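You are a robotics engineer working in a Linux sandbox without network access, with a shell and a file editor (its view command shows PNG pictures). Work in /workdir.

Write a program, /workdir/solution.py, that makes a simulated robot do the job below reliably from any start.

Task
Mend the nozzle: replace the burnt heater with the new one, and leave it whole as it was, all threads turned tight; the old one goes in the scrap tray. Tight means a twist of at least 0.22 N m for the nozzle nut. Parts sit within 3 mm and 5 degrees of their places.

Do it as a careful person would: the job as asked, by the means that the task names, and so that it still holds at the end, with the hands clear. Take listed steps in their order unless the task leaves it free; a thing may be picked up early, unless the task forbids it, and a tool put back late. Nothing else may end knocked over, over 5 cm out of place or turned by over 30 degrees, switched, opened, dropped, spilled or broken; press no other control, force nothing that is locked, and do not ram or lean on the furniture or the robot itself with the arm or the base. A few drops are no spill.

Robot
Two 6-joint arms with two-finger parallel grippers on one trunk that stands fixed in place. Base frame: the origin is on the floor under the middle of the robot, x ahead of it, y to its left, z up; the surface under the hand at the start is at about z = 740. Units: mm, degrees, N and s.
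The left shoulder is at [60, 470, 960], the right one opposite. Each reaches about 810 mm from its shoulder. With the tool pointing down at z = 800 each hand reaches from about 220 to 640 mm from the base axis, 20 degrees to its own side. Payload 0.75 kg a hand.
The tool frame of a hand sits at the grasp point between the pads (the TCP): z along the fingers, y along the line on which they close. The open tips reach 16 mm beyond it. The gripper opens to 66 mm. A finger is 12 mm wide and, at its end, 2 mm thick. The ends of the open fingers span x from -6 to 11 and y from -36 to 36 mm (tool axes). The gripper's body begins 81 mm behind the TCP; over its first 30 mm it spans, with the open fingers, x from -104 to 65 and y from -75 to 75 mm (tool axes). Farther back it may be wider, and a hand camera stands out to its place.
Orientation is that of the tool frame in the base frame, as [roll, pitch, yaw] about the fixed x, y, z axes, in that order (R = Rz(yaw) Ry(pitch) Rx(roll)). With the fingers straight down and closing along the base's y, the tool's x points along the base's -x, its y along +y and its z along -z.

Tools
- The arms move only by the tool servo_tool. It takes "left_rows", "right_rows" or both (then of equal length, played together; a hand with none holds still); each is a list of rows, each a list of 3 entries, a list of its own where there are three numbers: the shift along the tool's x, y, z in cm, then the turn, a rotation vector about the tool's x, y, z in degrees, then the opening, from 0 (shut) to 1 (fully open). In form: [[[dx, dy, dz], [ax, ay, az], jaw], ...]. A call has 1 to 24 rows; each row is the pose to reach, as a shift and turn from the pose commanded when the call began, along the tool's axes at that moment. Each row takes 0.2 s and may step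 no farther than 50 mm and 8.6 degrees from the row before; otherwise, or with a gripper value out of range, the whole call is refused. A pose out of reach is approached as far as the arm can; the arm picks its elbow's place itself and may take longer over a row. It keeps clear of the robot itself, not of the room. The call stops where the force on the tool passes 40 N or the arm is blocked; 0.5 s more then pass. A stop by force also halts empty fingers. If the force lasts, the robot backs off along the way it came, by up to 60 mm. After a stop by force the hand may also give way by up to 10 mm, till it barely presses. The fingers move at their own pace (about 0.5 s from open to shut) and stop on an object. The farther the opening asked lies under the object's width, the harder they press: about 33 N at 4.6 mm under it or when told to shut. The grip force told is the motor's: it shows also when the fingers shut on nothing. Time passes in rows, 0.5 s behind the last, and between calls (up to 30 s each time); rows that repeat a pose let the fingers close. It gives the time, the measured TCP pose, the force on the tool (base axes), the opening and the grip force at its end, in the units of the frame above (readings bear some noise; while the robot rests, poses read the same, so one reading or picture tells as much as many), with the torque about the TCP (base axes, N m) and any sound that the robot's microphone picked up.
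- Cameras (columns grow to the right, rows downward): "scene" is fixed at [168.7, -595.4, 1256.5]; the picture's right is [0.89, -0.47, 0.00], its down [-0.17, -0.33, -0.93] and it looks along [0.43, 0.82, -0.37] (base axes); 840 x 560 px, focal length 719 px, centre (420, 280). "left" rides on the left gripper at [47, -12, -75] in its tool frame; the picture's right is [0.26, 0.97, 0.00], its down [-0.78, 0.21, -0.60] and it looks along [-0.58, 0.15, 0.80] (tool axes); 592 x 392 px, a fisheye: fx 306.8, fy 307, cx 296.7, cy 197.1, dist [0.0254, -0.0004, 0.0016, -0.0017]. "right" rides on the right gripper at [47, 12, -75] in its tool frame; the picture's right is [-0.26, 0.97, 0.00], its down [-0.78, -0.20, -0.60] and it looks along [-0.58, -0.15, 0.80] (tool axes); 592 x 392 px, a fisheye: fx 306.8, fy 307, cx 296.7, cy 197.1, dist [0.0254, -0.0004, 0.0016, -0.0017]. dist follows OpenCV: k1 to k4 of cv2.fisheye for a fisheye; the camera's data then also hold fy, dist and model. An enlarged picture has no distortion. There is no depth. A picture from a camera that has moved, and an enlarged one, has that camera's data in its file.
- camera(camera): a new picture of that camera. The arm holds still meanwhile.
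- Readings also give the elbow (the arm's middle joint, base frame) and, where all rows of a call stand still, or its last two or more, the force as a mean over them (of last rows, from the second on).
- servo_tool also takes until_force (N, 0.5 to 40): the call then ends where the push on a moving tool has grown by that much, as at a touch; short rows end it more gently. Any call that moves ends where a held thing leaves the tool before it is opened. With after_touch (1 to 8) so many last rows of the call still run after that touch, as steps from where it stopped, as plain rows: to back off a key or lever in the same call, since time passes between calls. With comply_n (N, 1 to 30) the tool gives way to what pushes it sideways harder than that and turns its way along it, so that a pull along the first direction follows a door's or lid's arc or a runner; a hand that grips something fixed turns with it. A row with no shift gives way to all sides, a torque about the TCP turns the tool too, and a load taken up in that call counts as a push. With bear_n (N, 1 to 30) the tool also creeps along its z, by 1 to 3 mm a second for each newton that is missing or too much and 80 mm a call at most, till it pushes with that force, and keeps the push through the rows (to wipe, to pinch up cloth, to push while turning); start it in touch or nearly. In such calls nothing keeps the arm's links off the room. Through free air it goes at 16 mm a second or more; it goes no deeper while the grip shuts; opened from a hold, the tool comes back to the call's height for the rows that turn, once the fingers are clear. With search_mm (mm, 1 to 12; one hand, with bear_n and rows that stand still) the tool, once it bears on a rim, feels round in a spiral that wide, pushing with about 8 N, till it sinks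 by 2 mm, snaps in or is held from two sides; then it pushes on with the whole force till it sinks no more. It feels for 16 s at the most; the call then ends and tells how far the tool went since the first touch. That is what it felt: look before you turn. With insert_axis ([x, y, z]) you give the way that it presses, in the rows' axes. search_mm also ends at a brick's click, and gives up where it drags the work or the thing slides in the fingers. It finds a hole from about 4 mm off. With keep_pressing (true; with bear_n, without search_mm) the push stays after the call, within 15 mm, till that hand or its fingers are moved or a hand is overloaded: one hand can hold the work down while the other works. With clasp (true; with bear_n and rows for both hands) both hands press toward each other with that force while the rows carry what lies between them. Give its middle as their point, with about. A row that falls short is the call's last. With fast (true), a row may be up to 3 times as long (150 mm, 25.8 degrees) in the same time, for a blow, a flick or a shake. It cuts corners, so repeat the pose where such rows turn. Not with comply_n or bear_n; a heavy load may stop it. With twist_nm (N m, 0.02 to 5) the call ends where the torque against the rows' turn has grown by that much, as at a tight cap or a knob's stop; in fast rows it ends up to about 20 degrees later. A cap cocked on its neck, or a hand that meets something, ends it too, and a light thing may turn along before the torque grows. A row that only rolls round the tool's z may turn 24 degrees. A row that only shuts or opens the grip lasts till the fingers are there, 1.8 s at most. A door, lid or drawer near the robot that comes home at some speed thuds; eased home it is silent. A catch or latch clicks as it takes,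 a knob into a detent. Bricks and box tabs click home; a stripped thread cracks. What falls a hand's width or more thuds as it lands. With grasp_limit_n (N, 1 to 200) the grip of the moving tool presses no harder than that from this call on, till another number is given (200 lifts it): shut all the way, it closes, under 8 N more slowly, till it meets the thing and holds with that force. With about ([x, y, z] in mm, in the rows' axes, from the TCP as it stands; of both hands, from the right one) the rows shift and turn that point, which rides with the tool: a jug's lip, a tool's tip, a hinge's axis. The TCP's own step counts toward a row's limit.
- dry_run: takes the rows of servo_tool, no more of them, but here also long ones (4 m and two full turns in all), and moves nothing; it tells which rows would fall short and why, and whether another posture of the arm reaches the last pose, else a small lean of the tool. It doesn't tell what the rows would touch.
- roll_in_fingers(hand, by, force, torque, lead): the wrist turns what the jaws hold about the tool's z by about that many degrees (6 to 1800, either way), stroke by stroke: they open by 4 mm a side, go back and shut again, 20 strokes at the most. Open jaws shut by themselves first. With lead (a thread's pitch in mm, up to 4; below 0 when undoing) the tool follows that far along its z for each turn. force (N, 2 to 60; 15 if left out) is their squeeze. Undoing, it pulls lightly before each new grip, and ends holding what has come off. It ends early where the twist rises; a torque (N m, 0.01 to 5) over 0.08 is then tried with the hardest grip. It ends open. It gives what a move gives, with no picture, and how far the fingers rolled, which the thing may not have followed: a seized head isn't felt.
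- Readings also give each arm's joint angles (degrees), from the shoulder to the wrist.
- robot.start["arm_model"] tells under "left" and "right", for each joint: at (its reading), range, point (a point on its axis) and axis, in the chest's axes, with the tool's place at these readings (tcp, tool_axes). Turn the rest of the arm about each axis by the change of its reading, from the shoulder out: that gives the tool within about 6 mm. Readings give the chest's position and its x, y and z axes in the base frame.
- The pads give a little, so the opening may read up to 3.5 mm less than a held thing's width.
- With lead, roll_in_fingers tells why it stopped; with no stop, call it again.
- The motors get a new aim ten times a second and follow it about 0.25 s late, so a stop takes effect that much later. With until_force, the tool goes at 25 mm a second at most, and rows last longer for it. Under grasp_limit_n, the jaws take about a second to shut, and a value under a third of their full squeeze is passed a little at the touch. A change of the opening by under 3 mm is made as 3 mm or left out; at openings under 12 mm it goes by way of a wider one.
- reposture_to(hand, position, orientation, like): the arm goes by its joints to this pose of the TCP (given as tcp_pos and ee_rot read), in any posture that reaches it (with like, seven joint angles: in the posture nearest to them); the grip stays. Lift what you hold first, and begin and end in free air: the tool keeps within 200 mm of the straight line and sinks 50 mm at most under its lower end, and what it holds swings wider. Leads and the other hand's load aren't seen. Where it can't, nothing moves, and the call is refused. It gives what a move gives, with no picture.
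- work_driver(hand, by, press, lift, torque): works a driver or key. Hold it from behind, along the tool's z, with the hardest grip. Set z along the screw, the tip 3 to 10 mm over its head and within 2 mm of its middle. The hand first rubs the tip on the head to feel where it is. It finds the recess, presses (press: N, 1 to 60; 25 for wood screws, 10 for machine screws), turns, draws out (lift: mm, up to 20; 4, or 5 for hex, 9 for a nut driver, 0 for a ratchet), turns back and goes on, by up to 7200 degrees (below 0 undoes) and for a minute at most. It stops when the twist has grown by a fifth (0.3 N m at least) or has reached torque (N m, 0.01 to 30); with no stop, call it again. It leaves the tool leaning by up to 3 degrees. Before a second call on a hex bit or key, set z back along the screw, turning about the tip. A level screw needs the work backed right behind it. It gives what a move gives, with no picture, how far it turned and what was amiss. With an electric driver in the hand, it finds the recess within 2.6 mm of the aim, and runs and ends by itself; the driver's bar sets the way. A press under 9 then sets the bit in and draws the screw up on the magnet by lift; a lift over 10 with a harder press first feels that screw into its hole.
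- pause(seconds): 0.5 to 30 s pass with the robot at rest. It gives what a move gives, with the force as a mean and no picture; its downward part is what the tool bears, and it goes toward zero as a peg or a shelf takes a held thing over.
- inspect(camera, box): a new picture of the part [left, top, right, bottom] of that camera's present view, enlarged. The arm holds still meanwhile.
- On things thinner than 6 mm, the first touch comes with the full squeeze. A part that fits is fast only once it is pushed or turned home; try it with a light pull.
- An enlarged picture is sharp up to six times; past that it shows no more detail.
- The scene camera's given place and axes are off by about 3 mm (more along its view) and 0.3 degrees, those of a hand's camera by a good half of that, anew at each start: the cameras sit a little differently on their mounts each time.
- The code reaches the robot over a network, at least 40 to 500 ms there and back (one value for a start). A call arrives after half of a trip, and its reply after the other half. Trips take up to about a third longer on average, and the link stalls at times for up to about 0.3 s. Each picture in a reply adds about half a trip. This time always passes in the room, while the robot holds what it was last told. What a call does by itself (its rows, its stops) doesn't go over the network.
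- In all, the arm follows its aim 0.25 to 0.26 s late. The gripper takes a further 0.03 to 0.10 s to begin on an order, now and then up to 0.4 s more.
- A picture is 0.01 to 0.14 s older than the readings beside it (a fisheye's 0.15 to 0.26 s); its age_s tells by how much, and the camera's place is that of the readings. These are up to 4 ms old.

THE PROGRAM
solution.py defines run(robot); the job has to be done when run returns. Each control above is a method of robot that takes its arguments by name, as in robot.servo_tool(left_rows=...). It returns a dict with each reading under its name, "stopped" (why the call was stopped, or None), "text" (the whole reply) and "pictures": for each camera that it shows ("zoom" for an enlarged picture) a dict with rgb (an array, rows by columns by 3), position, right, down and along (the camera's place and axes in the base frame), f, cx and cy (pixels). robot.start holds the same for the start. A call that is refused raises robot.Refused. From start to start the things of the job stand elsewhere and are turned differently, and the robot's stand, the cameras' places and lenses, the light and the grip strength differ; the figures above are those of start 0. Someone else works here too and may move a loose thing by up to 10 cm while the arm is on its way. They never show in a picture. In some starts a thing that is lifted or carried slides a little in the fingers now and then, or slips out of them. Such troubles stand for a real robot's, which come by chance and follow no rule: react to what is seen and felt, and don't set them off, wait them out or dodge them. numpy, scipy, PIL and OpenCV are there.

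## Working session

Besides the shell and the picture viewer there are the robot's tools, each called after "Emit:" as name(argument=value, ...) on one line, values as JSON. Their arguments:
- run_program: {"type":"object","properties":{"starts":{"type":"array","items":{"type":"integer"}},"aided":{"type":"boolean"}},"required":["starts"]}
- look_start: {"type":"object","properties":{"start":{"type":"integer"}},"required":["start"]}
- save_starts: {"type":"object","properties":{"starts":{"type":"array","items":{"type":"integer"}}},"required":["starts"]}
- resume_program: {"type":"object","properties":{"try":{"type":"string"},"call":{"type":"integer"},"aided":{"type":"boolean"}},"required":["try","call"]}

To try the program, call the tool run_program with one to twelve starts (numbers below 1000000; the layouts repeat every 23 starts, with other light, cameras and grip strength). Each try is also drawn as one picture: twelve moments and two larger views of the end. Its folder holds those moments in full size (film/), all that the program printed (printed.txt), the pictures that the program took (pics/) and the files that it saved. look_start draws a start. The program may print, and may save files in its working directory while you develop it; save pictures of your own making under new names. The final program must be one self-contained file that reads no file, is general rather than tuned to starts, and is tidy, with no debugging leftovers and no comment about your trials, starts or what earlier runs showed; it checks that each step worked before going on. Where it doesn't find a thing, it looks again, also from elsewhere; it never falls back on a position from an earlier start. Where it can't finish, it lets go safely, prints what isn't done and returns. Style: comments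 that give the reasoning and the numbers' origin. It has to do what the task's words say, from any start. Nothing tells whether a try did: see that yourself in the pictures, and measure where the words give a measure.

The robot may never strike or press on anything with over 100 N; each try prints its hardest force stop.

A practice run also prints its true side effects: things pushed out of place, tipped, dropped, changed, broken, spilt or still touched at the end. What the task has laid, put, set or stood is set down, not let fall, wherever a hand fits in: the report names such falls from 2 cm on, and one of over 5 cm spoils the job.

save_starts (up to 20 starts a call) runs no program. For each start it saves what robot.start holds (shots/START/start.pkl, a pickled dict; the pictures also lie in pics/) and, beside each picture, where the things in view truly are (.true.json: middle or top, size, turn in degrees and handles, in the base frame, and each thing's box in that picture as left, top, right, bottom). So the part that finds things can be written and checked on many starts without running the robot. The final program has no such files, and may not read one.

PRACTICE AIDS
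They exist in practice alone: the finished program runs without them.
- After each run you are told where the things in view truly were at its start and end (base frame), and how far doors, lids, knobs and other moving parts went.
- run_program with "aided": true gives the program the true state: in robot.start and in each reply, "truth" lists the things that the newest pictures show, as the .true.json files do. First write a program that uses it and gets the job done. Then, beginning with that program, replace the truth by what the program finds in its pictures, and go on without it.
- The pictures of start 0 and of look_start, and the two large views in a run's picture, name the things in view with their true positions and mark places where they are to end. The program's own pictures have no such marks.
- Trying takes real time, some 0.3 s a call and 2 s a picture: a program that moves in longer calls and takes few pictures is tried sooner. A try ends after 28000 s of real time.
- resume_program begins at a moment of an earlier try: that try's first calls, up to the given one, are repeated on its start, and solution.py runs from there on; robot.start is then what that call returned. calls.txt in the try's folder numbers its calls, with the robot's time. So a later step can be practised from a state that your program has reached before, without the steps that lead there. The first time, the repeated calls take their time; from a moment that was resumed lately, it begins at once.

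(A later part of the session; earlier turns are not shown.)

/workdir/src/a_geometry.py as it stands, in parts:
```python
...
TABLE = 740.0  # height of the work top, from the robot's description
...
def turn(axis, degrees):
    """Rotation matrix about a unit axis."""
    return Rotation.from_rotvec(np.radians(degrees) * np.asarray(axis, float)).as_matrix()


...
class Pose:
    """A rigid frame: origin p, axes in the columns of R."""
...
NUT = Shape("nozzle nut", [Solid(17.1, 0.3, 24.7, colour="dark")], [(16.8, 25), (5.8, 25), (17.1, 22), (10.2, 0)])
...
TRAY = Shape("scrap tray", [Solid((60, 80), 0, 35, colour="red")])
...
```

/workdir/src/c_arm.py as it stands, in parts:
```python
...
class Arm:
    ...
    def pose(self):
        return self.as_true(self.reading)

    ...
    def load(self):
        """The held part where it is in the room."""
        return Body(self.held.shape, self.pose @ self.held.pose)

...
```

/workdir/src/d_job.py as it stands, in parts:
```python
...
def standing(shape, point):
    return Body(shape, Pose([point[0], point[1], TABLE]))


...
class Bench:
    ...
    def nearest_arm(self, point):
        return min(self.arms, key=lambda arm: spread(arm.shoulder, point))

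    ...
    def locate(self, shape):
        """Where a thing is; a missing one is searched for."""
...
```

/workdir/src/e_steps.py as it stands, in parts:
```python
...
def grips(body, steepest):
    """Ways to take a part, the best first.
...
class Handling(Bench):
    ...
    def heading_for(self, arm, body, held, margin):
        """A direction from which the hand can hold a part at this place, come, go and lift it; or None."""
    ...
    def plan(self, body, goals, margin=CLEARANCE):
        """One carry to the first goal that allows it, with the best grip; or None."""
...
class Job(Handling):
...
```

```bash
cd /workdir; cat src/e_steps.py
```

```text
# ---------------------------------------------------------------- moving the parts

GRIP_HEIGHT = {NUT: 21.0, COVER: 43.0, NEW_HEATER: 40.0, OLD_HEATER: 40.0}  # the tips reach 17 mm lower
APPROACH = 75.0  # from this far back along the fingers the camera sees all of a part
OVER_TIP = TIP_TOP + 14
CLEARANCE = 10.0
# Heights of its foot at which a part meets a wider step of the nozzle.  The cover's second one
# is where its narrow top, 64 mm over its foot, meets the thread.
NARROWS = {NEW_HEATER: (THREAD_TOP, POST_TOP), COVER: (RING_TOP + NEW_HEATER.height, THREAD_TOP - 64),
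           NUT: (COLLAR_TOP, THREAD_TOP)}
# Offsets (outward, sideways) for tries at such a step.  Pressing drives the hand outward, so inward comes first.
PECKS = ((-0.2, 0), (-0.9, 0), (-0.2, 1), (-0.2, -1), (0.8, 0), (-1.8, 0), (-1, 1.6), (-1, -1.6), (1, 1.4), (1, -1.4))


def backed(tool, distance=APPROACH):
    return tool.shifted(-distance * tool.axis)


def tool_for(body, held, heading):
    """The tool pose that puts a held part at a body's place, with the fingers closing across a heading."""
    axis = body.pose.axis
    level = swing(held.pose.axis, axis)
    now, wanted = np.cross(level @ Y, axis), np.cross(turn(Z, heading) @ Y, axis)
    level = turn(axis, np.degrees(np.arctan2(np.cross(now, wanted) @ axis, now @ wanted))) @ level
    return Pose(body.pose.p - level @ held.pose.p, level)


def gripped(shape, tilt):
    """A standing part in the tool frame, as a hand that leans by `tilt` takes it."""
    return Body(shape, Pose(GRIP_HEIGHT[shape] * Z, hand_turn(0, tilt)).inverse())


def grips(body, steepest):
    """Ways to take a part, the best first.

    The gripper's body lets the hand lean by about 50 degrees near the table.  So a grip at about
    45 degrees to a part's axis can set a lying one up or lay an upturned one down, and a grip
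    across the axis can turn a lying one round.  These grips use the fingers' ends, to clear the table.
    """
    shape = body.shape
    if is_upright(body):
        return [gripped(shape, tilt) for tilt in [*range(POST_TILT, steepest + 1, 10), 0, -15] if steepest > POST_TILT or tilt > 0]
    tilts = (-42, 50, 90, -90, 70, -70, 110, -110) if body.pose.axis[2] > -0.7 else (-132, 140, 130, -140)
    return [Body(shape, backed(Pose(shape.height * (0.5 + 0.15 * np.cos(np.radians(tilt))) * Z, hand_turn(0, tilt)), 10).inverse())
            for tilt in tilts]


def open_for(shape):
    return 2 * shape.radius + 22


Carry = collections.namedtuple("Carry", "arm body grip heading goal")


class Handling(Bench):
    """Taking, carrying and putting down the round parts."""

    # Planning

    def is_on_post(self, body):
        return spread(body.middle, self.base.p) < 8

    def is_in_tray(self, body):
        return TRAY in self.loose and (np.abs(self.loose[TRAY].pose.inverse()(body.middle)[:2]) < TRAY.solids[0].half - 10).all()

    def rise(self, body):
        """How far a part goes straight up from its place before it is free."""
        return TABLE + OVER_TIP - body.pose.p[2] if self.is_on_post(body) else 45

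    def has_room(self, tool, body, margin):
        """Whether the hand keeps clear; the fingers may enter what the part stands on or in."""
        fingers, hand = tool(np.concatenate(finger_hulls(open_for(body.shape)))), tool(HAND_HULL)
        for other in self.bodies([body.shape]):
            own = self.is_in_tray(body) if other.shape is TRAY else other.shape.name == "nozzle" and self.is_on_post(body)
            if other.distance(hand).min() < max(margin, 2) or (not own and other.distance(fingers).min() < margin):
                return False
        return hand[:, 2].min() > TABLE + max(margin, 2)

    def heading_for(self, arm, body, held, margin):
        """A direction from which the hand can hold a part at this place, come, go and lift it; or None."""
        if abs(body.pose.axis[2]) < 0.7:
            headings = bearing(body.pose.axis) + np.array([0, 180])
        else:
            headings = arm.heading(body.middle) + np.array([0, 15, -15, 30, -30, 50, -50, 75, -75, 100, -100, 130, -130])
        for heading in headings[:5 if self.is_on_post(body) else None]:
            tool = tool_for(body, held, heading)
            poses = (tool, tool.shifted(self.rise(body) * Z), backed(tool))
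            if all(map(arm.reaches, poses)) and all(self.has_room(pose, body, margin) for pose in poses):
                return heading
        return None

    def plan(self, body, goals, margin=CLEARANCE):
        """One carry to the first goal that allows it, with the best grip; or None."""
        if not goals or (self.is_on_post(goals[0]) and not is_upright(body)):
            return None
        ends = [body, body.flipped()] if body.shape in HEATERS and not is_upright(body) else [body]
        arms = [self.nearest_arm(self.base.p)] if self.is_on_post(goals[0]) else sorted(self.arms, key=lambda arm: arm is not self.arm)
        for grip in grips(body, POST_TILT if self.is_on_post(goals[0]) else 35 if self.is_on_post(body) else 55):
            for arm, start in itertools.product(arms, ends):
                heading = self.heading_for(arm, start, grip, margin)
                for goal in [] if heading is None else goals:
                    if self.heading_for(arm, goal, grip, CLEARANCE) is not None:
                        return Carry(arm, start, grip, heading, goal)
        return None

    def next_carry(self, body, goals):
        """A carry to a goal, or else to a place and posture from which the goals are nearer.

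        If the part lies close to something, the fingers may come closer too, at last even touch it.
        """
        direct = self.plan(body, goals)
        if direct:
            return direct
        shape = body.shape
        spots = self.spots(shape, self.base.p * [1, 0.3, 1] - 130 * X)
        stood = (standing(shape, spot) for spot in spots[:40])
        stood = list(itertools.islice((place for place in stood if self.plan(place, goals)), 8))
        laid = (lying(shape, place.middle, a) for place in stood[:4] for a in range(0, 360, 45) if not is_upright(body))
        laid = [place for place in laid if self.plan(place, stood[:3])]
        for margin in (CLEARANCE, 2, -9):
            for places in (goals, stood, laid):
                carry = self.plan(body, places, margin)
                if carry:
                    return carry
        raise Trouble(f"the {shape.name} is out of reach")

    # Doing

    def confirm(self, body, slack):
        """A loose thing as the hand's camera shows it now."""
        self.loose.pop(body.shape, None)
        seen, support = self.examine(self.arm.view, body, slack)
        if support < (SURE if body.shape.round else LIKELY):
            raise Trouble(f"the {body.shape.name} is not where it was")
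        self.loose[body.shape], self.last_place[body.shape] = seen, seen.middle
        if seen.pose.axis @ body.pose.axis < 0.9:
            raise Trouble(f"the {body.shape.name} lies another way round")
        return seen

    def take(self, body, grip, heading):
        arm, shape = self.arm, body.shape
        arm.jaw = 1.0
        self.travel(backed(tool_for(body, grip, heading)))
        if self.is_on_post(body):
            self.calibrate()
        else:  # it may have been moved, so the last look comes just before the fingers pass its top
            body = self.confirm(body, 30)
            arm.jaw = open_for(shape) / FULL_OPENING
            arm.move(backed(tool_for(body, grip, heading), 52))
            body = self.confirm(body, 8)
        arm.settle(tool_for(body, grip, heading), 1.2)
        self.stack.pop(shape, None)
        self.loose.pop(shape, None)
        arm.held = Body(shape, arm.pose.inverse() @ body.pose)
        arm.set_jaw(0, grasp_limit_n=200)
        if not arm.holds():
            raise Trouble(f"the fingers closed to {arm.opening:.0f} mm and missed the {shape.name}")
        self.lift(self.rise(body))

    def lift(self, rise):
        """Go straight up, a short way first, so that a part that is still fast isn't tugged at."""
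        arm, start = self.arm, self.arm.pose
        arm.move(start.shifted(16 * Z), pace=8)
        if arm.pose.p[2] < start.p[2] + 3:
            self.let_go()
            raise Trouble("the part does not come up")
        arm.move(start.shifted(max(rise, 16) * Z), pace=14)
        self.measure_load()
        if self.is_on_post(arm.load()) and self.rise(arm.load()) > 8:  # it slid and is still round the tip
            arm.move(arm.pose.shifted(self.rise(arm.load()) * Z), pace=14)

    def let_go(self):
        """Open without a jerk and back off along the fingers; returns the part where it was left."""
        arm = self.arm
        arm.relax()
        left, arm.held = arm.load(), None
        self.last_place[left.shape] = left.middle
        arm.set_jaw(open_for(left.shape) - 4)
        arm.move(backed(arm.pose))
        arm.set_jaw(FULL_OPENING)
        return left

    def aim_at(self, goal):
        heading = self.heading_for(self.arm, goal, self.arm.held, 4)
        if heading is None:
            raise Trouble(f"as the {goal.shape.name} sits in the fingers, the hand can't bring it there")
        return heading

    def stand(self, place):
        """Set the held part down by touch."""
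        arm, heading, into_tray = self.arm, self.aim_at(place), self.is_in_tray(place)
        self.travel(tool_for(place.shifted(55 * Z), arm.held, heading))
        self.measure_load()
        if into_tray:
            tray = self.loose[TRAY]
            place = place.shifted((self.confirm(tray, 25).middle - tray.middle) * [1, 1, 0])
        tool = tool_for(place, arm.held, heading)
        arm.move(tool.shifted(45 * Z), tool.shifted(14 * Z), pace=10)
        if arm.pose.p[2] > tool.p[2] + 24:
            raise Trouble(f"something is in the way of the {place.shape.name}")
        if not any(arm.press(tool, depth) > 4 - depth for depth in (6, 12, 18, 24)):
            raise Trouble(f"the {place.shape.name} did not meet the table")
        self.confirm(place.shifted(self.let_go().middle - place.middle), 20)
        if into_tray:
            self.confirm(self.loose[TRAY], 25)

    def thread_on(self, seat):
        """Lower the held part over the post, with a fresh aim before each narrow place."""
        arm, shape, heading = self.arm, seat.shape, self.aim_at(seat)

        def at(height, offset=(0, 0)):
            return tool_for(self.on_post(shape, height).shifted(turn(Z, heading) @ [*offset, 0]), arm.held, heading)

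        self.travel(at(OVER_TIP + 4))
        self.measure_load()
        self.calibrate()
        arm.settle(at(TIP_TOP + 3), 1.5)
        for level in NARROWS[shape]:
            for offset in PECKS:
                if abs(arm.load().pose.p[2] - TABLE - level - 5) > 3:
                    arm.move(at(level + 5), pace=8)
                self.measure_load()
                self.calibrate(close=True)
                arm.settle(at(level + 4, offset), 0.6)
                short = arm.press(at(level, offset), 9)
                note("peck", shape.name, level, offset, short, arm.load().pose.p - self.base.p)
                if short < -3:
                    break
            else:
                raise Trouble(f"the {shape.name} does not go over the post")
        if arm.pose.p[2] > at(SEAT[shape] + 16).p[2]:
            arm.move(at(SEAT[shape] + 10), pace=10)
        for depth in (7, 14):
            short = arm.press(at(SEAT[shape]), depth)
            note("seat", short)
            if short < 2.5:
                break
        self.let_go()
        self.stack[shape] = SEAT[shape]
        self.calibrate()
        self.find_on_post(shape, SEAT[shape] - 6, SEAT[shape] + 24)

    def parking(self, shape):
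        """Places between the nozzle and the arm."""
        middle = self.base.p - 150 * turn(Z, self.nearest_arm(self.base.p).heading(self.base.p)) @ X
        return [standing(shape, spot) for spot in self.spots(shape, middle)[:15]]

    def recover(self):
        """Get the hand empty: after a mishap it may still hold a part, or have lost it."""
        arm = self.arm
        if arm.holds():
            arm.relax()
            arm.move(arm.pose.shifted(max(0, self.rise(arm.load())) * Z), pace=10)
            shape = arm.held.shape
            places = [place for upright in self.parking(shape)
                      for place in [upright] + [lying(shape, upright.middle, a) for a in range(0, 360, 45)]]
            place = next((place for place in places if self.heading_for(arm, place, arm.held, 4) is not None), None)
            if place is None:
                raise Trouble(f"there is no place to set the {shape.name} down")
            self.stand(place)
        elif arm.held:
            self.let_go()

    def bring(self, shape, places, arrived):
        """Carry a part, in as many stages as it takes, till it is seen to have arrived at one of its places."""
        for _ in range(14):
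            try:
                self.recover()
                body = self.locate(shape)
                if arrived(body):
                    return
                carry = self.next_carry(body, places(shape))
                note("bring", shape.name, carry.arm.side, "tilt", angle_between(carry.grip.pose.axis, -Z), "from", body.middle, body.pose.axis, "to", carry.goal.middle, carry.goal.pose.axis)
                self.use(carry.arm)
                self.take(carry.body, carry.grip, carry.heading)
                if self.is_on_post(carry.goal):
                    self.thread_on(carry.goal)
                else:
                    self.stand(carry.goal)
            except Missing:
                raise
            except Trouble as trouble:
                print(f"Trying again, since {trouble}.")
                note("TROUBLE", trouble)
        raise Trouble(f"the {shape.name} could not be brought to its place")


# ---------------------------------------------------------------- the job

STROKE = 150.0  # the wrist rolls between minus and plus this
LEAD = PITCH * 2 * STROKE / 360
TURNING_HEIGHT = 23.0  # over the nut's foot; the tips then stay 6 mm clear of the wider cover
TIGHT, AIMED_TWIST = 0.22, 0.38
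ROLL_FRICTION = 0.08  # the most that the wrist reads with nothing to turn


class Job(Handling):
    def survey(self):
        for self.arm in sorted(self.arms, key=lambda arm: abs(arm.pose.p[1])):
            self.rest()
        self.base = self.find_nozzle()
        for shape in (TRAY, NEW_HEATER):
            self.search(self.scene, shape)
        self.use(self.nearest_arm(self.base.p))
        # The arm knows its place better than the scene camera does, so the map is moved to suit it.
        shift = (self.arm.reading.p - self.arm.pose.p) * [1, 1, 0]
        self.base, self.scene_error = self.base.shifted(shift), Pose(shift)
        self.loose = {shape: body.shifted(shift) for shape, body in self.loose.items()}
        self.arm.correct(Pose(shift))
        for shape in (TRAY, NEW_HEATER):  # nothing is taken apart unless these are at hand
            self.last_place[shape] = self.locate(shape).middle

    def nut_tool(self, height):
        grip = Body(NUT, Pose(TURNING_HEIGHT * Z, DOWN).inverse())
        return tool_for(self.on_post(NUT, height), grip, self.arm.heading(self.base.p))

    def nut_height(self):
        """Look at the nut from just above it; the hand is then ready to come down on it."""
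        self.use(self.nearest_arm(self.base.p))
        self.arm.jaw = 1.0
        self.travel(self.nut_tool(NUT_SEAT + 45))
        self.calibrate()
        if not self.find_on_post(NUT, NUT_SEAT - 4, NUT_FREE + 10):
            raise Trouble("the nut does not show on the nozzle")
        return self.stack[NUT]

    def wind_to(self, angle):
        self.arm.set_jaw(2 * NUT.radius + 14)
        self.arm.roll(angle - self.arm.joints(self.arm.command)[5])

    def grip_nut(self, height, angle):
        """Centre the hand on the nut with the wrist at this angle, and shut it."""
        arm = self.arm
        self.wind_to(angle)
        tool = self.nut_tool(height)
        arm.settle(tool @ Pose(np.zeros(3), turn(Z, angle - arm.aim(tool)[5])), 1.0)
        arm.set_jaw(0, grasp_limit_n=200)
        note("grip", arm.pose.p - self.base.p, arm.opening)
        if abs(arm.opening - (2 * NUT.radius - 1)) > 2.5:
            raise Trouble(f"the fingers closed to {arm.opening:.0f} mm, not on the nut")

    def leave_nut(self):
        self.arm.relax()
        self.wind_to(0)
        self.arm.move(self.nut_tool(NUT_SEAT + 45))

    def unscrew(self):
        """Undo the thread's length and a turn more, and see that the nut has come up by as much."""
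        for _ in range(4):
            height = self.nut_height()
            if height > NUT_FREE - 1.5:
                return
            try:
                self.arm.settle(self.nut_tool(height + 6), 1.5)
                self.calibrate(close=True)
                for stroke in range(round((THREAD_TURNS + 1) * PITCH / LEAD)):
                    self.grip_nut(min(height + stroke * LEAD, NUT_FREE), STROKE)
                    self.arm.roll(-2 * STROKE, -LEAD)
                    note("stroke", stroke, self.arm.pose.p - self.base.p, self.arm.opening, self.arm.twist)
            except Trouble as trouble:
                print(f"Trying again, since {trouble}.")
                note("TROUBLE", trouble)
            self.leave_nut()
        raise Trouble("the nut did not come undone")

    def tighten(self):
        """Turn on in small steps; the greatest twist that the nut has borne."""
        arm, most = self.arm, 0.0
        for _ in range(14):
            arm.roll(1.5)
            note("tighten", arm.twist, arm.joints(arm.reading)[5], arm.joints(arm.command)[5], arm.pose.p - self.base.p, arm.opening)
            most = max(most, -arm.twist)
            if most > AIMED_TWIST:
                break
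        return most

    def screw(self):
        """Run the nut down till it resists, tighten it, and see that it is down on the cover."""
        arm, twist = self.arm, 0.0
        for _ in range(4):
            height = self.nut_height()
            if height < NUT_SEAT + 1.5 and twist > TIGHT + ROLL_FRICTION:
                return
            try:
                arm.settle(self.nut_tool(height + 6), 1.5)
                self.calibrate(close=True)
                for stroke in range(9):
                    self.grip_nut(max(height - stroke * LEAD, NUT_SEAT), -STROKE)
                    # At 40 degrees a second the wrist stops before the twist has grown much further.
                    stopped = arm.roll(2 * STROKE - 25, LEAD, pace=8, twist_nm=0.14)
                    note("stroke", stroke, arm.pose.p - self.base.p, arm.opening, arm.twist, arm.joints(arm.reading)[5], stopped)
                    twist = self.tighten() if stopped or -arm.twist > 0.15 else 0.0
                    if twist > TIGHT + ROLL_FRICTION:
                        break
            except Trouble as trouble:
                print(f"Trying again, since {trouble}.")
                note("TROUBLE", trouble)
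            self.leave_nut()
        raise Trouble("the nut did not get tight")

    def take_off(self, shape):
        self.bring(shape, self.parking, lambda body: is_upright(body) and not self.is_on_post(body))

    def scrap(self):
        def places(shape):
            tray = self.locate(TRAY).pose
            return [standing(shape, tray(place)).shifted(4 * Z) for place in sorted(grid(1, 1, 16 * X, 32 * Y), key=np.linalg.norm)]

        self.bring(OLD_HEATER, places, lambda body: self.locate(TRAY) and self.is_in_tray(body))

    def fit(self, shape):
        self.bring(shape, lambda _: [self.on_post(shape, SEAT[shape])], lambda _: self.stack.get(shape, np.inf) < SEAT[shape] + 2.5)

    def steps(self):
        return [("find the things", self.survey),
                ("unscrew the nut", self.unscrew),
                ("take the nut off", lambda: self.take_off(NUT)),
                ("take the cover off", lambda: self.take_off(COVER)),
                ("put the burnt heater in the tray", self.scrap),
                ("fit the new heater", lambda: self.fit(NEW_HEATER)),
                ("fit the cover", lambda: self.fit(COVER)),
                ("put the nut on", lambda: self.fit(NUT)),
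                ("tighten the nut", self.screw)]


def run(robot):
    job = Job(robot)
    steps = job.steps()
    try:
        while steps:
            steps[0][1]()
            steps.pop(0)
        print("Done: the heater is replaced and the nut is tight.")
    except Trouble as trouble:
        print(f"Stopped, since {trouble}. Not done: {'; '.join(name for name, _ in steps)}.")
    for last_act in (job.recover, job.rest):
        try:
            last_act()
        except Trouble as trouble:
            print(f"While clearing the hand, {trouble}.")
```

```bash
cd /workdir; cat src/b_vision.py; cat dev/hooks.py dev/build.sh dev/l.sh dev/e9.py
```

```text
# ---------------------------------------------------------------- pictures

class Camera:
    """Place and lens of the camera that took a picture."""

    def __init__(self, picture):
        u, _, vt = np.linalg.svd(np.array([picture[k] for k in ("right", "down", "along")], float).T)
        self.pose = Pose(picture["position"], u @ vt)
        self.size = np.array(np.shape(picture["rgb"])[1::-1])
        self.focal = np.array([picture["f"], picture.get("fy", picture["f"])], float)
        self.centre = np.array([picture["cx"], picture["cy"]], float) - 0.5
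        self.fisheye = picture.get("dist") if picture.get("model") == "fisheye" else None

    def moved(self, motion):
        other = copy.copy(self)
        other.pose = motion @ self.pose
        return other

    def project(self, points):
        local = (np.asarray(points, float) - self.pose.p) @ self.pose.R
        flat, depth = local[..., :2], local[..., 2:]
        if self.fisheye is None:
            return self.centre + self.focal * flat / np.maximum(depth, 1.0)
        off = np.maximum(np.linalg.norm(flat, axis=-1, keepdims=True), 1e-9)
        theta = np.minimum(np.arctan2(off, depth), 1.5)
        bent = theta * (1 + sum(k * theta ** (2 * i + 2) for i, k in enumerate(self.fisheye)))
        return self.centre + self.focal * flat * bent / off

    def directions(self, points, tangents):
        """Unit vectors in the picture along edges that run through these points."""
        along = self.project(points + 0.1 * tangents) - self.project(points)
        return along / (np.linalg.norm(along, axis=-1, keepdims=True) + 1e-12)

    def scale(self, point):
        """Pixels for one millimetre at this point."""
        return self.focal[0] / np.linalg.norm(point - self.pose.p)

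    def box(self, points, margin):
        """The part of the frame that holds these points and `margin` mm around them."""
        pixels, margin = self.project(points), margin * self.scale(points.mean(0))
        low = np.clip(pixels.min(0) - margin, 0, self.size - 40)
        high = np.clip(pixels.max(0) + margin, low + 40, self.size)
        return [int(v) for v in (*low, *high)]


class View(Camera):
    """A picture with its camera."""

    def __init__(self, picture):
        super().__init__(picture)
        self.rgb = np.ascontiguousarray(np.asarray(picture["rgb"])[..., :3])
        # Logarithms make an edge equally strong in bright and dim light.
        self.log = cv2.GaussianBlur(np.log(self.rgb.astype(np.float32) + 20), (0, 0), 0.8)
        self.blind = np.zeros(self.rgb.shape[:2], np.uint8)
        self.cache = {}

    def masked(self, hulls):
        """The same view, blind wherever one of these convex clouds of points stands."""
        other = copy.copy(self)
        other.blind = self.blind.copy()
        for points in hulls:
            points = points[(points - self.pose.p) @ self.pose.axis > 5]
            if len(points) > 2:
                pixels = np.clip(self.project(points), -20000, 20000).astype(np.int32)
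                cv2.fillConvexPoly(other.blind, cv2.convexHull(pixels), 1)
        return other

    def pick(self, image, pixels, shrink=1):
        """Values of an image at pixels; the image may be smaller than the picture."""
        at = ((pixels + 0.5) / shrink).astype(int)
        return image[np.clip(at[..., 1], 0, image.shape[0] - 1), np.clip(at[..., 0], 0, image.shape[1] - 1)]

    def frames(self, pixels):
        return ((pixels > 2) & (pixels < self.size - 3)).all(-1)

    def shows(self, pixels):
        return self.frames(pixels) & (self.pick(self.blind, pixels) == 0)

    def edge_maps(self, shrink):
        """Edge strength (0 to 1) for eight edge directions, in a shrunk copy of the picture."""
        if shrink not in self.cache:
            small = cv2.resize(self.log, None, fx=1 / shrink, fy=1 / shrink, interpolation=cv2.INTER_AREA)
            gx, gy = cv2.Sobel(small, cv2.CV_32F, 1, 0) / 8, cv2.Sobel(small, cv2.CV_32F, 0, 1) / 8
            maps = []
            for a in np.arange(8) * np.pi / 8:
                across = np.linalg.norm(gy * np.cos(a) - gx * np.sin(a), axis=2)
                along = np.linalg.norm(gx * np.cos(a) + gy * np.sin(a), axis=2)
                edge = np.maximum(across - along - 0.005, 0)
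                maps.append(cv2.GaussianBlur(edge / (edge + 0.04), (0, 0), 0.6))
            self.cache[shrink] = np.array(maps)
        return self.cache[shrink]

    def table_colour(self):
        """The grey-blue in which this picture shows the work top in front of the robot."""
        pixels = self.project(np.array([450, 0, TABLE]) + grid(240, 2, X, 3 * Y))
        colours = self.pick(self.rgb, pixels[self.shows(pixels)]).astype(float)
        colours = colours[(colours.min(1) > 55) & (colours[:, 0] < 1.12 * colours[:, 2])]
        return np.median(colours, axis=0) if len(colours) > 50 else np.array([115, 127, 135])

    def colour_map(self, colour):
        """Where the picture has the named colour.  Dividing by the table's colour takes out light and cast."""
        if colour not in self.cache:
            smooth = cv2.GaussianBlur(self.rgb.astype(np.float32), (0, 0), 1.0)
            r, g, b = ((smooth + 4) / (self.table_colour() + 4)).transpose(2, 0, 1)
            light = (r + g + b) / 3
            tests = {"red": (r > 2.6 * g) & (r > 2.6 * b),
                     "brass": (r > 1.35 * b) & (g > 1.15 * b) & (g > 0.6 * r) & (b < 1.1),
                     "dark": (light < 0.6) & (r < 2.6 * g),
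                     "steel": (light > 0.3) & (r < 1.4 * b),
                     "table": (light > 0.55) & (light < 1.35) & (r < 1.2 * b) & (r > 0.8 * b)}
            self.cache[colour] = tests[colour].astype(np.float32)
        return self.cache[colour]

    def is_bare(self, spot, radius):
        """Whether a disc of the table is in view, of the table's colour and free of edges."""
        offsets = grid(radius, 3)
        pixels = self.project(spot + offsets[np.linalg.norm(offsets, axis=1) < radius])
        edges = self.pick(self.edge_maps(2).max(0), pixels, 2)
        return self.shows(pixels).all() and self.pick(self.colour_map("table"), pixels).all() and edges.max() < 0.35

    def profiles(self, pixels, across, reach):
        """Edge strength on a line across each outline point, from -reach to reach pixels."""
        along = np.c_[-across[:, 1], across[:, 0]]
        strips = (pixels[:, None, None] + np.arange(-reach - 1, reach + 2)[:, None, None] * across[:, None, None]
                  + np.array([-2, 0, 2])[:, None] * along[:, None, None])
        flat = strips.reshape(len(pixels), -1, 2).astype(np.float32)
        values = cv2.remap(self.log, flat[..., 0], flat[..., 1], cv2.INTER_LINEAR,
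                           borderMode=cv2.BORDER_REPLICATE).reshape(strips.shape[:3] + (3,)).mean(2)
        return np.linalg.norm(values[:, 2:] - values[:, :-2], axis=2) / 2


def rate_colour(view, body, offsets):
    """For each offset of a body, how far its surface has the right colours (1: fully)."""
    rating = np.ones(len(offsets))
    for colour, patch in body.shape.swatches(body.pose.inverse()(view.pose.p)):
        pixels = view.project(body.pose(patch) + offsets[:, None])
        seen = view.shows(pixels)
        hits = (view.pick(view.colour_map(colour), pixels) * seen).sum(1)
        # Glare and shade spoil some points, so six in ten earn full marks.
        rating *= 0.25 + 0.75 * np.minimum((hits + 0.5) / (0.6 * seen.sum(1) + 0.6), 1)
    return rating


def rate_edges(view, body, offsets, spacing):
    """For each offset of a body, how far edges lie within about `spacing` mm of its outline."""
    points, tangents, weights = body.shape.outline(body.pose.inverse()(view.pose.p), max(2.5, body.shape.radius / 12))
    points, weights = body.pose(points), np.sqrt(weights)
    along = view.directions(points, tangents @ body.pose.R.T)
    direction = np.round(np.arctan2(along[:, 1], along[:, 0]) / np.pi * 8).astype(int) % 8
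    shrink = int(np.clip(round(0.55 * spacing * view.scale(body.middle)), 1, 12))
    pixels = view.project(points + offsets[:, None])
    seen, strength = view.shows(pixels) * weights, np.zeros(pixels.shape[:2])
    for k, edges in enumerate(view.edge_maps(shrink)):
        strength[:, direction == k] = view.pick(edges, pixels[:, direction == k], shrink)
    # A body of which less than half shows can't earn full marks.
    return (strength * seen).sum(1) / np.maximum(seen.sum(1), 0.5 * weights.sum())


def grid(reach, spacing, first=X, second=Y):
    """Offsets on a square grid in the plane of two directions."""
    steps = spacing * np.arange(-np.ceil(reach / spacing), np.ceil(reach / spacing) + 1)
    return (steps[:, None, None] * first + steps[:, None] * second).reshape(-1, 3)


def shortlist(view, bodies, offsets, spacing, keep):
    """Try each body at all offsets; the best placings of the best few."""
    found = []
    for body in bodies:
        colour = rate_colour(view, body, offsets)
        likely = colour >= min(0.6, colour.max())
        if colour.max() > 0.3:
            rating = colour[likely] * rate_edges(view, body, offsets[likely], spacing)
            found.append((rating.max(), body.shifted(offsets[likely][rating.argmax()])))
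    return [body for _, body in sorted(found, key=lambda pair: -pair[0])[:keep]]


def sweep(view, bodies, reach, spacing, keep=4):
    """Slide bodies up to `reach` mm over the table; the best placings.

    The area is cut into tiles so small that one outline serves for a whole tile.
    """
    middle = bodies[0].middle
    tile = min(max(0.12 * np.linalg.norm(middle - view.pose.p), 8 * spacing), 2 * reach)
    tiles = [step for step in grid(reach - tile / 2, tile)
             if view.frames(view.project(middle + step + grid(tile / 2, tile / 4))).any()]
    return shortlist(view, [body.shifted(step) for step in tiles for body in bodies],
                     grid(tile / 2, spacing), spacing, keep)


def slopes(view, points, across, pivot):
    """Pixels by which points move across their edges for a shift (mm) and a turn (radians) about the pivot."""
    pixels = view.project(points)
    shift = np.stack([((view.project(points + 0.01 * e) - pixels) * across).sum(1) / 0.01 for e in (X, Y, Z)], 1)
    return np.c_[shift, np.cross(points - pivot, shift)]


def nudged(body, step):
    return body.turned(Rotation.from_rotvec(step[3:]).as_matrix()).shifted(step[:3])


def visible_outline(view, body):
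    """Points, unit normals in the picture and weights of the outline that shows, and its share of the whole."""
    pose = body.pose
    points, tangents, weights = body.shape.outline(pose.inverse()(view.pose.p), max(0.8, 3 / view.scale(body.middle)))
    seen = view.shows(view.project(pose(points))) & (weights > 0)
    along = view.directions(pose(points[seen]), tangents[seen] @ pose.R.T)
    return points[seen], np.c_[along[:, 1], -along[:, 0]], weights[seen], weights[seen].sum() / weights.sum()


def refine(view, start, slack, stiffness):
    """Fit a body that is within `slack` mm of its place to the picture's edges.

    stiffness holds the pose where the edges don't settle it.  Returns the fitted body and its
    support: the share of its outline that lies on edges, less for wrong colours.
    """
    body, scale = start, view.scale(start.middle)
    for blur in np.geomspace(max(slack * scale, 2.0), max(0.22 * scale, 1.0), 5 if slack > 1 else 3):
        points, across, weights, share = visible_outline(view, body)
        if len(points) < 15:
            return start, 0.0
        pixels, reach = view.project(body.pose(points)), int(3 * blur) + 2
        profile = view.profiles(pixels, across, reach)
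        a, b, c = profile[:, :-2], profile[:, 1:-1], profile[:, 2:]
        peak = (b > a) & (b >= c) & (b > 0.012)
        where = np.arange(1 - reach, reach) + np.where(peak, (a - c) / np.minimum(a - 2 * b + c, -1e-9) / 2, 0)
        strength = np.where(peak, b / (b + 0.04), 0)
        for _ in range(6):
            world = body.pose(points)
            gaps = where - ((view.project(world) - pixels) * across).sum(1)[:, None]
            pull = strength * np.exp(-0.5 * (gaps / blur) ** 2)
            gap, match = gaps[np.arange(len(gaps)), pull.argmax(1)], pull.max(1)
            slope, weight = slopes(view, world, across, body.middle), match * weights / blur ** 2
            drift = np.r_[body.middle - start.middle, np.radians(rotvec(body.pose.R @ start.pose.R.T))]
            body = nudged(body, np.linalg.solve(slope.T @ (slope * weight[:, None]) + np.diag(stiffness),
                                                slope.T @ (weight * gap) - stiffness * drift))
    support = (match * weights).sum() / weights.sum() * min(1.0, share / 0.3)
    return body, support * rate_colour(view, body, np.zeros((1, 3)))[0]


def hops(view, body, stiffness):
    """Steps in the pose's least certain directions that move the outline by about 0.3 and 1 mm."""
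    points, across, weights, _ = visible_outline(view, body)
    lever = np.repeat([1, body.shape.height / 2], 3)  # makes turns comparable with shifts
    slope = slopes(view, body.pose(points), across, body.middle) / max(0.45 * view.scale(body.middle), 1.5)
    normal = slope.T @ (slope * weights[:, None]) / weights.sum() + np.diag(stiffness)
    values, vectors = np.linalg.eigh(normal / np.outer(lever, lever))
    steps = (vectors / np.sqrt(values)).T / lever
    return [size * step for step in steps for size in (0.6, -0.6, 2, -2)]


def best_fit(view, guesses, slack, leeway):
    """Refine several guesses; the winner and its support.

    leeway is (mm, degrees) that the pose may be off, each one number or three for the room's axes.
    Windings, grooves and chamfers give edges side by side, so the winner hops to get off a wrong one.
    """
    stiffness = 1 / np.r_[np.broadcast_to(leeway[0], 3), np.radians(np.broadcast_to(leeway[1], 3))] ** 2
    best, support = None, 0.0
    for _ in range(5):
        body, rating = max((refine(view, guess, slack, stiffness) for guess in guesses),
                           key=lambda fit: fit[1], default=(None, 0.0))
        if rating < support + 0.01:
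            break
        best, support = body, rating
        guesses, slack = [nudged(best, step) for step in hops(view, best, stiffness)], 0.6
    return best, support


# ---- development hooks
import sys, pickle
from PIL import Image
np.set_printoptions(precision=2, suppress=True, linewidth=200)
_LOG = open('log.txt', 'w'); _S = dict(n=0, t=0.0, calls=0)
def _fmt(a): return ' '.join(f'{x:.2f}' if isinstance(x, (float, np.floating)) else str(x) for x in a)
def log(*a): _LOG.write(f"[{_S['t']:.0f}s #{_S['calls']}] " + _fmt(a) + '\n'); _LOG.flush()
def note(*a): log('NOTE', *a)
_best_fit = best_fit
def best_fit(view, guesses, slack, leeway):
    body, support = _best_fit(view, guesses, slack, leeway)
    _S['n'] += 1; who = sys._getframe(1).f_code.co_name + '<' + sys._getframe(2).f_code.co_name
    im = draw(view, [body]); cv2.putText(im, f"{_S['n']} {who} {support:.2f}", (4, 18), 0, .6, (255, 255, 0), 2)
    Image.fromarray(im).save(f"f{_S['n']:03d}.jpg", quality=88)
    if body is not None: log(f"fit f{_S['n']:03d}", who, body.shape.name, float(support), body.pose.p, 'axis', np.degrees(body.pose.axis[:2]))
    else: log(f"fit f{_S['n']:03d}", who, None)
    return body, support
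_correct = Arm.correct
def correct(self, motion):
    a = self.pose; _correct(self, motion); w = turn(Z, -self.heading(a.p))
    log('  corrected by', w @ (self.pose.p - a.p), w @ rotvec(motion.R), 'error', self.error.p, rotvec(self.error.R))
Arm.correct = correct
_follow = Arm.follow; _DATA = open('lag.txt', 'w')
def follow(self, aims):
    at = self.joints(self.reading); way = np.zeros(6)
    for aim in aims:
        mv = np.abs(aim - at) > STILL; way = np.where(mv, np.sign(aim - at), way); at = np.where(mv, aim, at)
    _follow(self, aims); g = self.pose_at(aims[-1]); w = turn(Z, -self.heading(g.p)); q = self.joints(self.reading)
    who = sys._getframe(2).f_code.co_name + '<' + sys._getframe(3).f_code.co_name
    log('  follow', who, len(aims), 'at', self.pose.p, 'miss', w @ (g.p - self.reading.p), 'way', way.astype(int), 'lag', self.joints(self.command) - q)
    print(who, self.side, self.held.shape.name.replace(' ', '_') if self.held else '-', len(aims), *np.round(np.r_[q, way, self.joints(self.command) - q, w @ (g.p - self.reading.p)], 3), file=_DATA, flush=True)
Arm.follow = follow
_ml = Bench.measure_load
def measure_load(self):
    arm = self.arm; a = arm.held; _ml(self); h = arm.held
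    log('  held', h.pose(GRIP_HEIGHT[h.shape] * Z), 'axis', np.degrees(np.arcsin(h.pose.axis[:2])), 'was', a.pose(GRIP_HEIGHT[h.shape] * Z), np.degrees(np.arcsin(a.pose.axis[:2])), 'opening', arm.opening)
Bench.measure_load = measure_load
class _Spy:
    def __init__(s, robot): s._r = robot
    def __getattr__(s, k):
        f = getattr(s._r, k)
        if k in ('start', 'Refused'): return f
        def g(**kw):
            r = f(**kw); _S['calls'] += 1; _S['t'] = r.get('clock', _S['t'])
            if r.get('stopped'): log('STOPPED', r['stopped'], [l for l in r['text'].split('\n') if 'force' in l or 'opening' in l or 'sound' in l or 'heard' in l])
            elif any(w in r.get('text', '') for w in ('sound', 'heard', 'thud', 'click', 'crack', 'short')): log('TEXT', [l for l in r['text'].split('\n') if any(w in l for w in ('sound', 'heard', 'thud', 'click', 'crack', 'short'))])
            return r
        return g
_run = run
def run(robot):
    _run(_Spy(robot)); log('END')
#!/bin/bash
cd /workdir
if [ "$1" = final ]; then cat src/[a-z]_*.py > solution.py
else { cat src/[a-z]_*.py; echo; echo; sed '/^def loadpic/,$d' dev/dbg.py; cat dev/hooks.py; } > solution.py; fi
python3 -m py_compile solution.py && wc -l solution.py
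#!/bin/bash
# brief log
grep -v "  follow\|  corrected" $1/log.txt | grep -v "fit f.*calibrate\|fit f.*measure_load" | cut -c1-${2:-200}


def _drop(job, shape, k):
    """take a part and let it fall from the carrying height"""
    body = job.locate(shape); goals = job.parking(shape)[k % 5:]
    c = job.next_carry(body, goals); job.use(c.arm); job.take(c.body, c.grip, c.heading)
    arm = job.arm; h = arm.heading(c.goal.middle)
    job.travel(Pose(c.goal.middle * [1, 1, 0] + [0, 0, TABLE + 205], hand_turn(h, 15 + 6 * (k % 3))))
    note('DROPPING at', arm.load().middle)
    arm.jaw = 1.0
    try: arm.move(arm.pose.shifted(turn(Z, 70 * k + 20) @ [40, 0, 0]), pace=25)
    except Trouble: pass
    arm.opening = 0
def _run(robot):
    job = Job(robot); job.survey()
    def tell():
        r = robot.camera(camera='scene'); t = r['truth']; t = t['things'] if isinstance(t, dict) else t
        note('TRUTH', [(x['name'], x['centre'], x.get('tilt')) for x in t if x['name'] in ('new heater', 'cover tube', 'nozzle nut')])
    def cycle(shape, k):
        try:
            _drop(job, shape, k); job.take_off(shape); note('RECOVERED', shape.name); tell()
        except Trouble as t: note('FAILED', t); job.recover()
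    cycle(NEW_HEATER, 0)
    job.unscrew()
    for k in (1, 2): cycle(NUT, k)
    for k in (3, 4): cycle(COVER, k)
    job.rest()
```

```bash
cd /workdir; for s in 0 2; do echo == $s; dev/l.sh runs/013_start$s 200 | tail -30; tail -15 runs/013_start$s/printed.txt; done
```

```text
== 0
[64s #33] fit f012 sight<examine new heater 0.65 [348.25 357.89 756.43] axis [57.29 -0.78]
[68s #35] NOTE bring new heater left tilt 50.00 from [379.24 357.47 756.36] [ 1.   -0.01 -0.  ] to [486.75 355.54 771.  ] [0. 0. 1.]
[74s #38] fit f013 sight<examine new heater 0.62 [348.29 356.72 755.99] axis [57.29 -0.61]
[77s #40] fit f014 sight<examine new heater 0.64 [348.09 356.11 756.09] axis [57.29 -0.57]
[87s #46]   held [-0.87 -0.05  7.36] axis [-49.25   0.01] was [-1.71  0.1   7.17] [-50.09   0.05] opening 29.00
[96s #49]   held [-0.89  0.05  7.6 ] axis [-49.69   0.23] was [-0.87 -0.05  7.36] [-49.25   0.01] opening 29.00
[108s #57] fit f017 sight<examine new heater 0.65 [490.37 351.82 738.08] axis [-0.74  0.4 ]
[108s #57] NOTE RECOVERED new heater
[108s #58] NOTE TRUTH [('new heater', [494.0, 349.0, 771.0], 180), ('cover tube', [490.0, 200.0, 825.0], 0), ('nozzle nut', [490.0, 200.0, 872.0], 0)]
[118s #62] fit f019 find_on_post<nut_height nozzle nut 0.69 [489.28 200.14 859.94] axis [0.36 0.25]
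[118s #62] NOTE on post nozzle nut 119.94
[136s #70] NOTE grip [ -0.44  -0.39 140.72] 33.30
[140s #71] NOTE stroke 0 [  0.26   0.31 141.82] 33.00 0.03
[149s #76] NOTE grip [  0.06  -0.39 143.02] 33.30
[152s #77] NOTE stroke 1 [  0.16  -0.09 143.92] 33.00 0.03
[160s #81] NOTE grip [ -0.24  -0.29 145.72] 33.30
[163s #82] NOTE stroke 2 [  0.26   0.21 146.32] 33.30 0.06
[171s #86] NOTE grip [ -0.04  -0.49 146.42] 33.30
[174s #87] NOTE stroke 3 [  0.26  -0.19 147.02] 33.30 0.05
[182s #91] NOTE grip [ -0.04  -0.49 147.52] 33.30
[185s #92] NOTE stroke 4 [ -0.04   0.31 148.12] 33.30 0.02
[193s #96] NOTE grip [  0.06  -0.69 149.02] 33.30
[196s #97] NOTE stroke 5 [  0.16   0.11 148.82] 33.30 0.03
[203s #104] fit f022 find_on_post<nut_height nozzle nut 0.68 [488.93 200.77 865.29] axis [ 0.33 -0.17]
[203s #104] NOTE on post nozzle nut 125.29
[215s #108] NOTE FAILED the nozzle nut is out of reach
[223s #112] NOTE FAILED the nozzle nut is out of reach
[230s #116] NOTE FAILED the cover tube is out of reach
[238s #120] NOTE FAILED the cover tube is out of reach
[241s #121] END
== 2
[87s #40] fit f014 sight<examine new heater 0.66 [ 422.85 -333.56  758.26] axis [-30.7   48.38]
[91s #42] NOTE bring new heater right tilt 42.00 from [ 406.25 -307.39  758.16] [-0.54  0.84 -0.  ] to [ 376.67 -200.44  771.  ] [0. 0. 1.]
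[103s #45] fit f015 sight<examine new heater 0.67 [ 421.17 -346.11  758.57] axis [-29.41  49.15]
[105s #47] fit f016 sight<examine new heater 0.66 [ 419.99 -347.04  756.97] axis [-28.22  49.87]
[117s #53]   held [ 3.26 -0.66 12.57] axis [32.94  1.16] was [1.11 0.13 8.28] [42.34 -0.13] opening 29.60
[133s #57]   held [ 3.3  -0.97 12.1 ] axis [33.42  1.79] was [ 3.26 -0.66 12.57] [32.94  1.16] opening 29.60
[146s #64] fit f019 sight<examine new heater 0.54 [ 373.95 -197.26  739.3 ] axis [0.49 9.75]
[146s #64] NOTE RECOVERED new heater
[146s #65] NOTE TRUTH [('new heater', [375.0, -181.0, 771.0], 0), ('cover tube', [490.0, -100.0, 825.0], 0), ('nozzle nut', [490.0, -100.0, 872.0], 0)]
[154s #69] fit f021 find_on_post<nut_height nozzle nut 0.71 [ 490.98 -103.21  859.  ] axis [ 0.3  -0.07]
[154s #69] NOTE on post nozzle nut 119.00
[180s #80] NOTE grip [ -0.19   0.29 143.6 ] 32.40
[183s #81] NOTE stroke 0 [  1.01  -0.71 144.5 ] 32.40 0.03
[190s #84] NOTE grip [ -0.49  -0.31 141.4 ] 32.40
[193s #85] NOTE stroke 1 [  0.21  -1.11 142.2 ] 32.40 0.02
[208s #93] NOTE grip [ -0.49  -0.41 142.2 ] 32.40
[211s #94] NOTE stroke 2 [  0.31  -1.11 143.2 ] 32.40 0.05
[233s #104] NOTE grip [ -0.39  -0.61 143.7 ] 32.40
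[236s #105] NOTE stroke 3 [ -0.29  -1.21 145.  ] 32.40 0.03
[248s #111] NOTE grip [  0.01   0.49 148.5 ] 32.40
[252s #112] NOTE stroke 4 [  0.61  -0.71 149.2 ] 32.40 0.03
[272s #122] NOTE grip [ -0.19   0.59 146.7 ] 32.40
[275s #123] NOTE stroke 5 [  1.01  -1.11 146.3 ] 32.40 0.02
[283s #130] fit f024 find_on_post<nut_height nozzle nut 0.73 [ 490.88 -103.4   864.68] axis [0.1  0.04]
[283s #130] NOTE on post nozzle nut 124.68
[295s #134] NOTE FAILED the nozzle nut is out of reach
[303s #138] NOTE FAILED the nozzle nut is out of reach
[310s #142] NOTE FAILED the cover tube is out of reach
[318s #146] NOTE FAILED the cover tube is out of reach
[323s #147] END
```

```bash
cd /workdir; ls dev; ls runs/013_start0 | head -50; ls runs/013_start0/pics | tail -12; grep -n "" runs/013_start0/log.txt | tail -22 | cut -c1-220; cat dev/dbg.py
```

```text
build.sh
bundle.py
dbg.py
e1.py
e2.py
e3.py
e4.py
e5.py
e6.py
e7.py
e8.py
e9.py
hooks.py
kin.py
l.sh
lagfit.py
lib0.py
lib1.py
mont.py
slides.py
vis0.py
calls.txt
f001.jpg
f002.jpg
f003.jpg
f004.jpg
f005.jpg
f006.jpg
f007.jpg
f008.jpg
f009.jpg
f010.jpg
f011.jpg
f012.jpg
f013.jpg
f014.jpg
f015.jpg
f016.jpg
f017.jpg
f018.jpg
f019.jpg
f020.jpg
f021.jpg
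f022.jpg
film
film.png
lag.txt
log.txt
pics
printed.txt
solution.py
136_left.json
136_left.png
138_left.json
138_left.png
140_left.json
140_left.png
142_left.json
142_left.png
145_left.json
145_left.png
147_left.json
147_left.png
81:[193s #96] NOTE grip [  0.06  -0.69 149.02] 33.30
82:[196s #97] NOTE stroke 5 [  0.16   0.11 148.82] 33.30 0.03
83:[202s #101]   follow leave_nut<unscrew 4 at [488.36 201.52 930.52] miss [ 0.75 -0.37 -3.52] way [-1 -1 -1  0  1 -1] lag [-0.11 -1.6  -0.78 -0.16  0.5  -0.35]
84:[203s #102]   follow travel<nut_height 1 at [488.46 201.12 926.32] miss [ 0.45 -0.08  0.68] way [-1  1 -1  0  1 -1] lag [-0.1   0.29 -0.41 -0.14  0.23 -0.23]
85:[203s #103] fit f021 sight<calibrate nozzle 0.69 [488.43 200.43 740.19] axis [0.1  0.18]
86:[203s #103]   corrected by [ 0.15 -0.16 -0.19] [0.21 0.01 0.14] error [-0.26 -0.51  0.03] [ 1.01  0.58 -2.88]
87:[203s #104] fit f022 find_on_post<nut_height nozzle nut 0.68 [488.93 200.77 865.29] axis [ 0.33 -0.17]
88:[203s #104] NOTE on post nozzle nut 125.29
89:[211s #105]   follow stand_off<spots 17 at [ 309.51  314.4  1041.43] miss [ 2.25 -0.92 -1.43] way [ 1 -1  1 -1  1  1] lag [-0.11 -0.52 -0.08 -0.07  0.34 -0.34]
90:[215s #107]   follow stand_off<spots 13 at [ 324.33  109.11 1038.33] miss [-0.21 -0.95  1.67] way [-1  1 -1 -1  1 -1] lag [-0.09  0.29 -0.44 -0.46  0.28  0.18]
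91:[215s #108] NOTE FAILED the nozzle nut is out of reach
92:[219s #109]   follow stand_off<spots 13 at [ 310.51  312.8  1040.93] miss [ 0.55 -0.09 -0.93] way [ 1 -1  1 -1 -1  1] lag [ 0.16 -0.91  0.24 -0.18 -0.14 -0.  ]
93:[223s #111]   follow stand_off<spots 13 at [ 324.03  109.81 1036.93] miss [ 0.54 -1.12  3.07] way [-1  1 -1 -1  1 -1] lag [-0.11  0.51 -1.07 -0.45  0.68 -0.02]
94:[223s #112] NOTE FAILED the nozzle nut is out of reach
95:[226s #113]   follow stand_off<spots 13 at [ 309.61  312.51 1041.53] miss [ 1.16  0.64 -1.53] way [ 1 -1  1 -1 -1  1] lag [ 0.35 -0.72  0.16 -0.24 -0.15  0.19]
96:[230s #115]   follow stand_off<spots 13 at [ 323.23  110.01 1036.53] miss [ 1.17 -0.59  3.47] way [-1  1 -1 -1  1 -1] lag [-0.06  0.59 -1.29 -0.41  0.72  0.17]
97:[230s #116] NOTE FAILED the cover tube is out of reach
98:[234s #117]   follow stand_off<spots 13 at [ 310.21  313.   1040.13] miss [ 0.91 -0.1  -0.13] way [ 1 -1  1 -1 -1  1] lag [ 0.16 -0.72 -0.09 -0.22  0.21 -0.05]
99:[238s #119]   follow stand_off<spots 13 at [ 323.03  110.21 1038.33] miss [ 1.45 -0.55  1.67] way [-1  1 -1 -1  1 -1] lag [-0.04  0.54 -0.86 -0.43  0.25  0.16]
100:[238s #120] NOTE FAILED the cover tube is out of reach
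101:[241s #121]   follow rest<_run 11 at [ 200.82  204.79 1078.93] miss [-0.19  0.12  0.97] way [-1 -1  1  1 -1  1] lag [ 0.42 -0.79 -0.09 -0.65  0.4   0.35]
102:[241s #121] END
def draw(v,bodies,scale=1):
    im=v.rgb.copy(); im[v.blind>0]=(im[v.blind>0]*0.7+np.array([0,0,70])).astype(np.uint8)
    im=cv2.resize(im,None,fx=scale,fy=scale,interpolation=cv2.INTER_CUBIC)
    for k,b in enumerate(bodies):
        if b is None: continue
        P,T,W=b.shape.outline(b.pose.inverse()(v.pose.p),max(1.5,7/scale/v.scale(b.middle))); U=v.project(b.pose(P))
        for u in U[v.shows(U)]:
            cv2.circle(im,tuple(int(x) for x in ((u+.5)*scale-.5)*16),13,[(0,255,0),(255,0,255),(0,255,255),(255,255,0)][k%4],-1,cv2.LINE_AA,4)
    return im
def loadpic(path):
    import json
    from PIL import Image
    c=json.load(open(path+'.json')); c['rgb']=np.array(Image.open(path+'.png').convert('RGB')); return c
```

```bash
cd /workdir; cat > dev/off.py <<'EOF'
"""offline harness"""
import glob, pickle, json, sys
src = ''.join(open(f).read() for f in sorted(glob.glob('/workdir/src/[a-z]_*.py')))
def note(*a): print('NOTE', *a)
exec(compile(src, 'sol', 'exec'))
exec(open('/workdir/dev/dbg.py').read())
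np.set_printoptions(precision=2, suppress=True, linewidth=200)
class Fake:
    class Refused(Exception): pass
    def __init__(s, n): s.start = pickle.load(open(f'/workdir/shots/{n}/start.pkl', 'rb'))
def mkjob(n, nozzle, yaw=0):
    job = Job(Fake(n)); job.base = Pose([*nozzle, TABLE], turn(Z, yaw)); job.arm = job.nearest_arm(job.base.p)
    job.loose[TRAY] = standing(TRAY, job.base.p + [70, -240, 0])
    return job
EOF
cat > /tmp/t1.py <<'EOF'
exec(open('/workdir/dev/off.py').read())
job = mkjob(0, (490, 200)); job.stack[NUT] = 125.3
body = job.locate(NUT)
print([ (g.pose.axis) for g in grips(body, 35)])
for g in grips(body, 35):
    print(job.heading_for(job.arm, body, g, 10), job.heading_for(job.arm, standing(NUT, [400, 300]), g, 10))
print(job.plan(body, [standing(NUT, [400, 300])]))
EOF
python3 /tmp/t1.py; ls runs/013_start0/pics | tail -30 | tr '\n' ' '; tail -20 runs/013_start0/calls.txt | cut -c1-150
```

```text
[array([-0.26,  0.  , -0.97]), array([-0.42,  0.  , -0.91]), array([-0.57,  0.  , -0.82]), array([ 0.,  0., -1.]), array([ 0.26,  0.  , -0.97])]
-32.1154407345913 -26.55156823121248
-32.1154407345913 3.4484317687875183
-32.1154407345913 23.44843176878752
-32.1154407345913 -41.551568231212485
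None 3.4484317687875183
Carry(arm=<__main__.Arm object at 0x7f812fd7c590>, body=<__main__.Body object at 0x7f812fd4dbd0>, grip=<__main__.Body object at 0x7f812fa2b1d0>, heading=np.float64(-32.1154407345913), goal=<__main__.Body object at 0x7f812fa2b4d0>)
072_zoom.json 072_zoom.png 073_scene.json 073_scene.png 077_zoom.json 077_zoom.png 078_zoom.json 078_zoom.png 080_zoom.json 080_zoom.png 127_zoom.json 127_zoom.png 128_zoom.json 128_zoom.png 131_left.json 131_left.png 133_left.json 133_left.png 136_left.json 136_left.png 138_left.json 138_left.png 140_left.json 140_left.png 142_left.json 142_left.png 145_left.json 145_left.png 147_left.json 147_left.png 102 202.9 s servo_tool
103 202.9 s inspect
104 206.3 s inspect
105 211.3 s servo_tool
106 211.4 s camera
107 215.1 s servo_tool
108 215.2 s camera
109 218.9 s servo_tool
110 218.9 s camera
111 222.7 s servo_tool
112 222.7 s camera
113 226.4 s servo_tool
114 226.5 s camera
115 230.2 s servo_tool
116 230.3 s camera
117 234.0 s servo_tool
118 234.1 s camera
119 237.8 s servo_tool
120 237.9 s camera
121 241.2 s servo_tool
```

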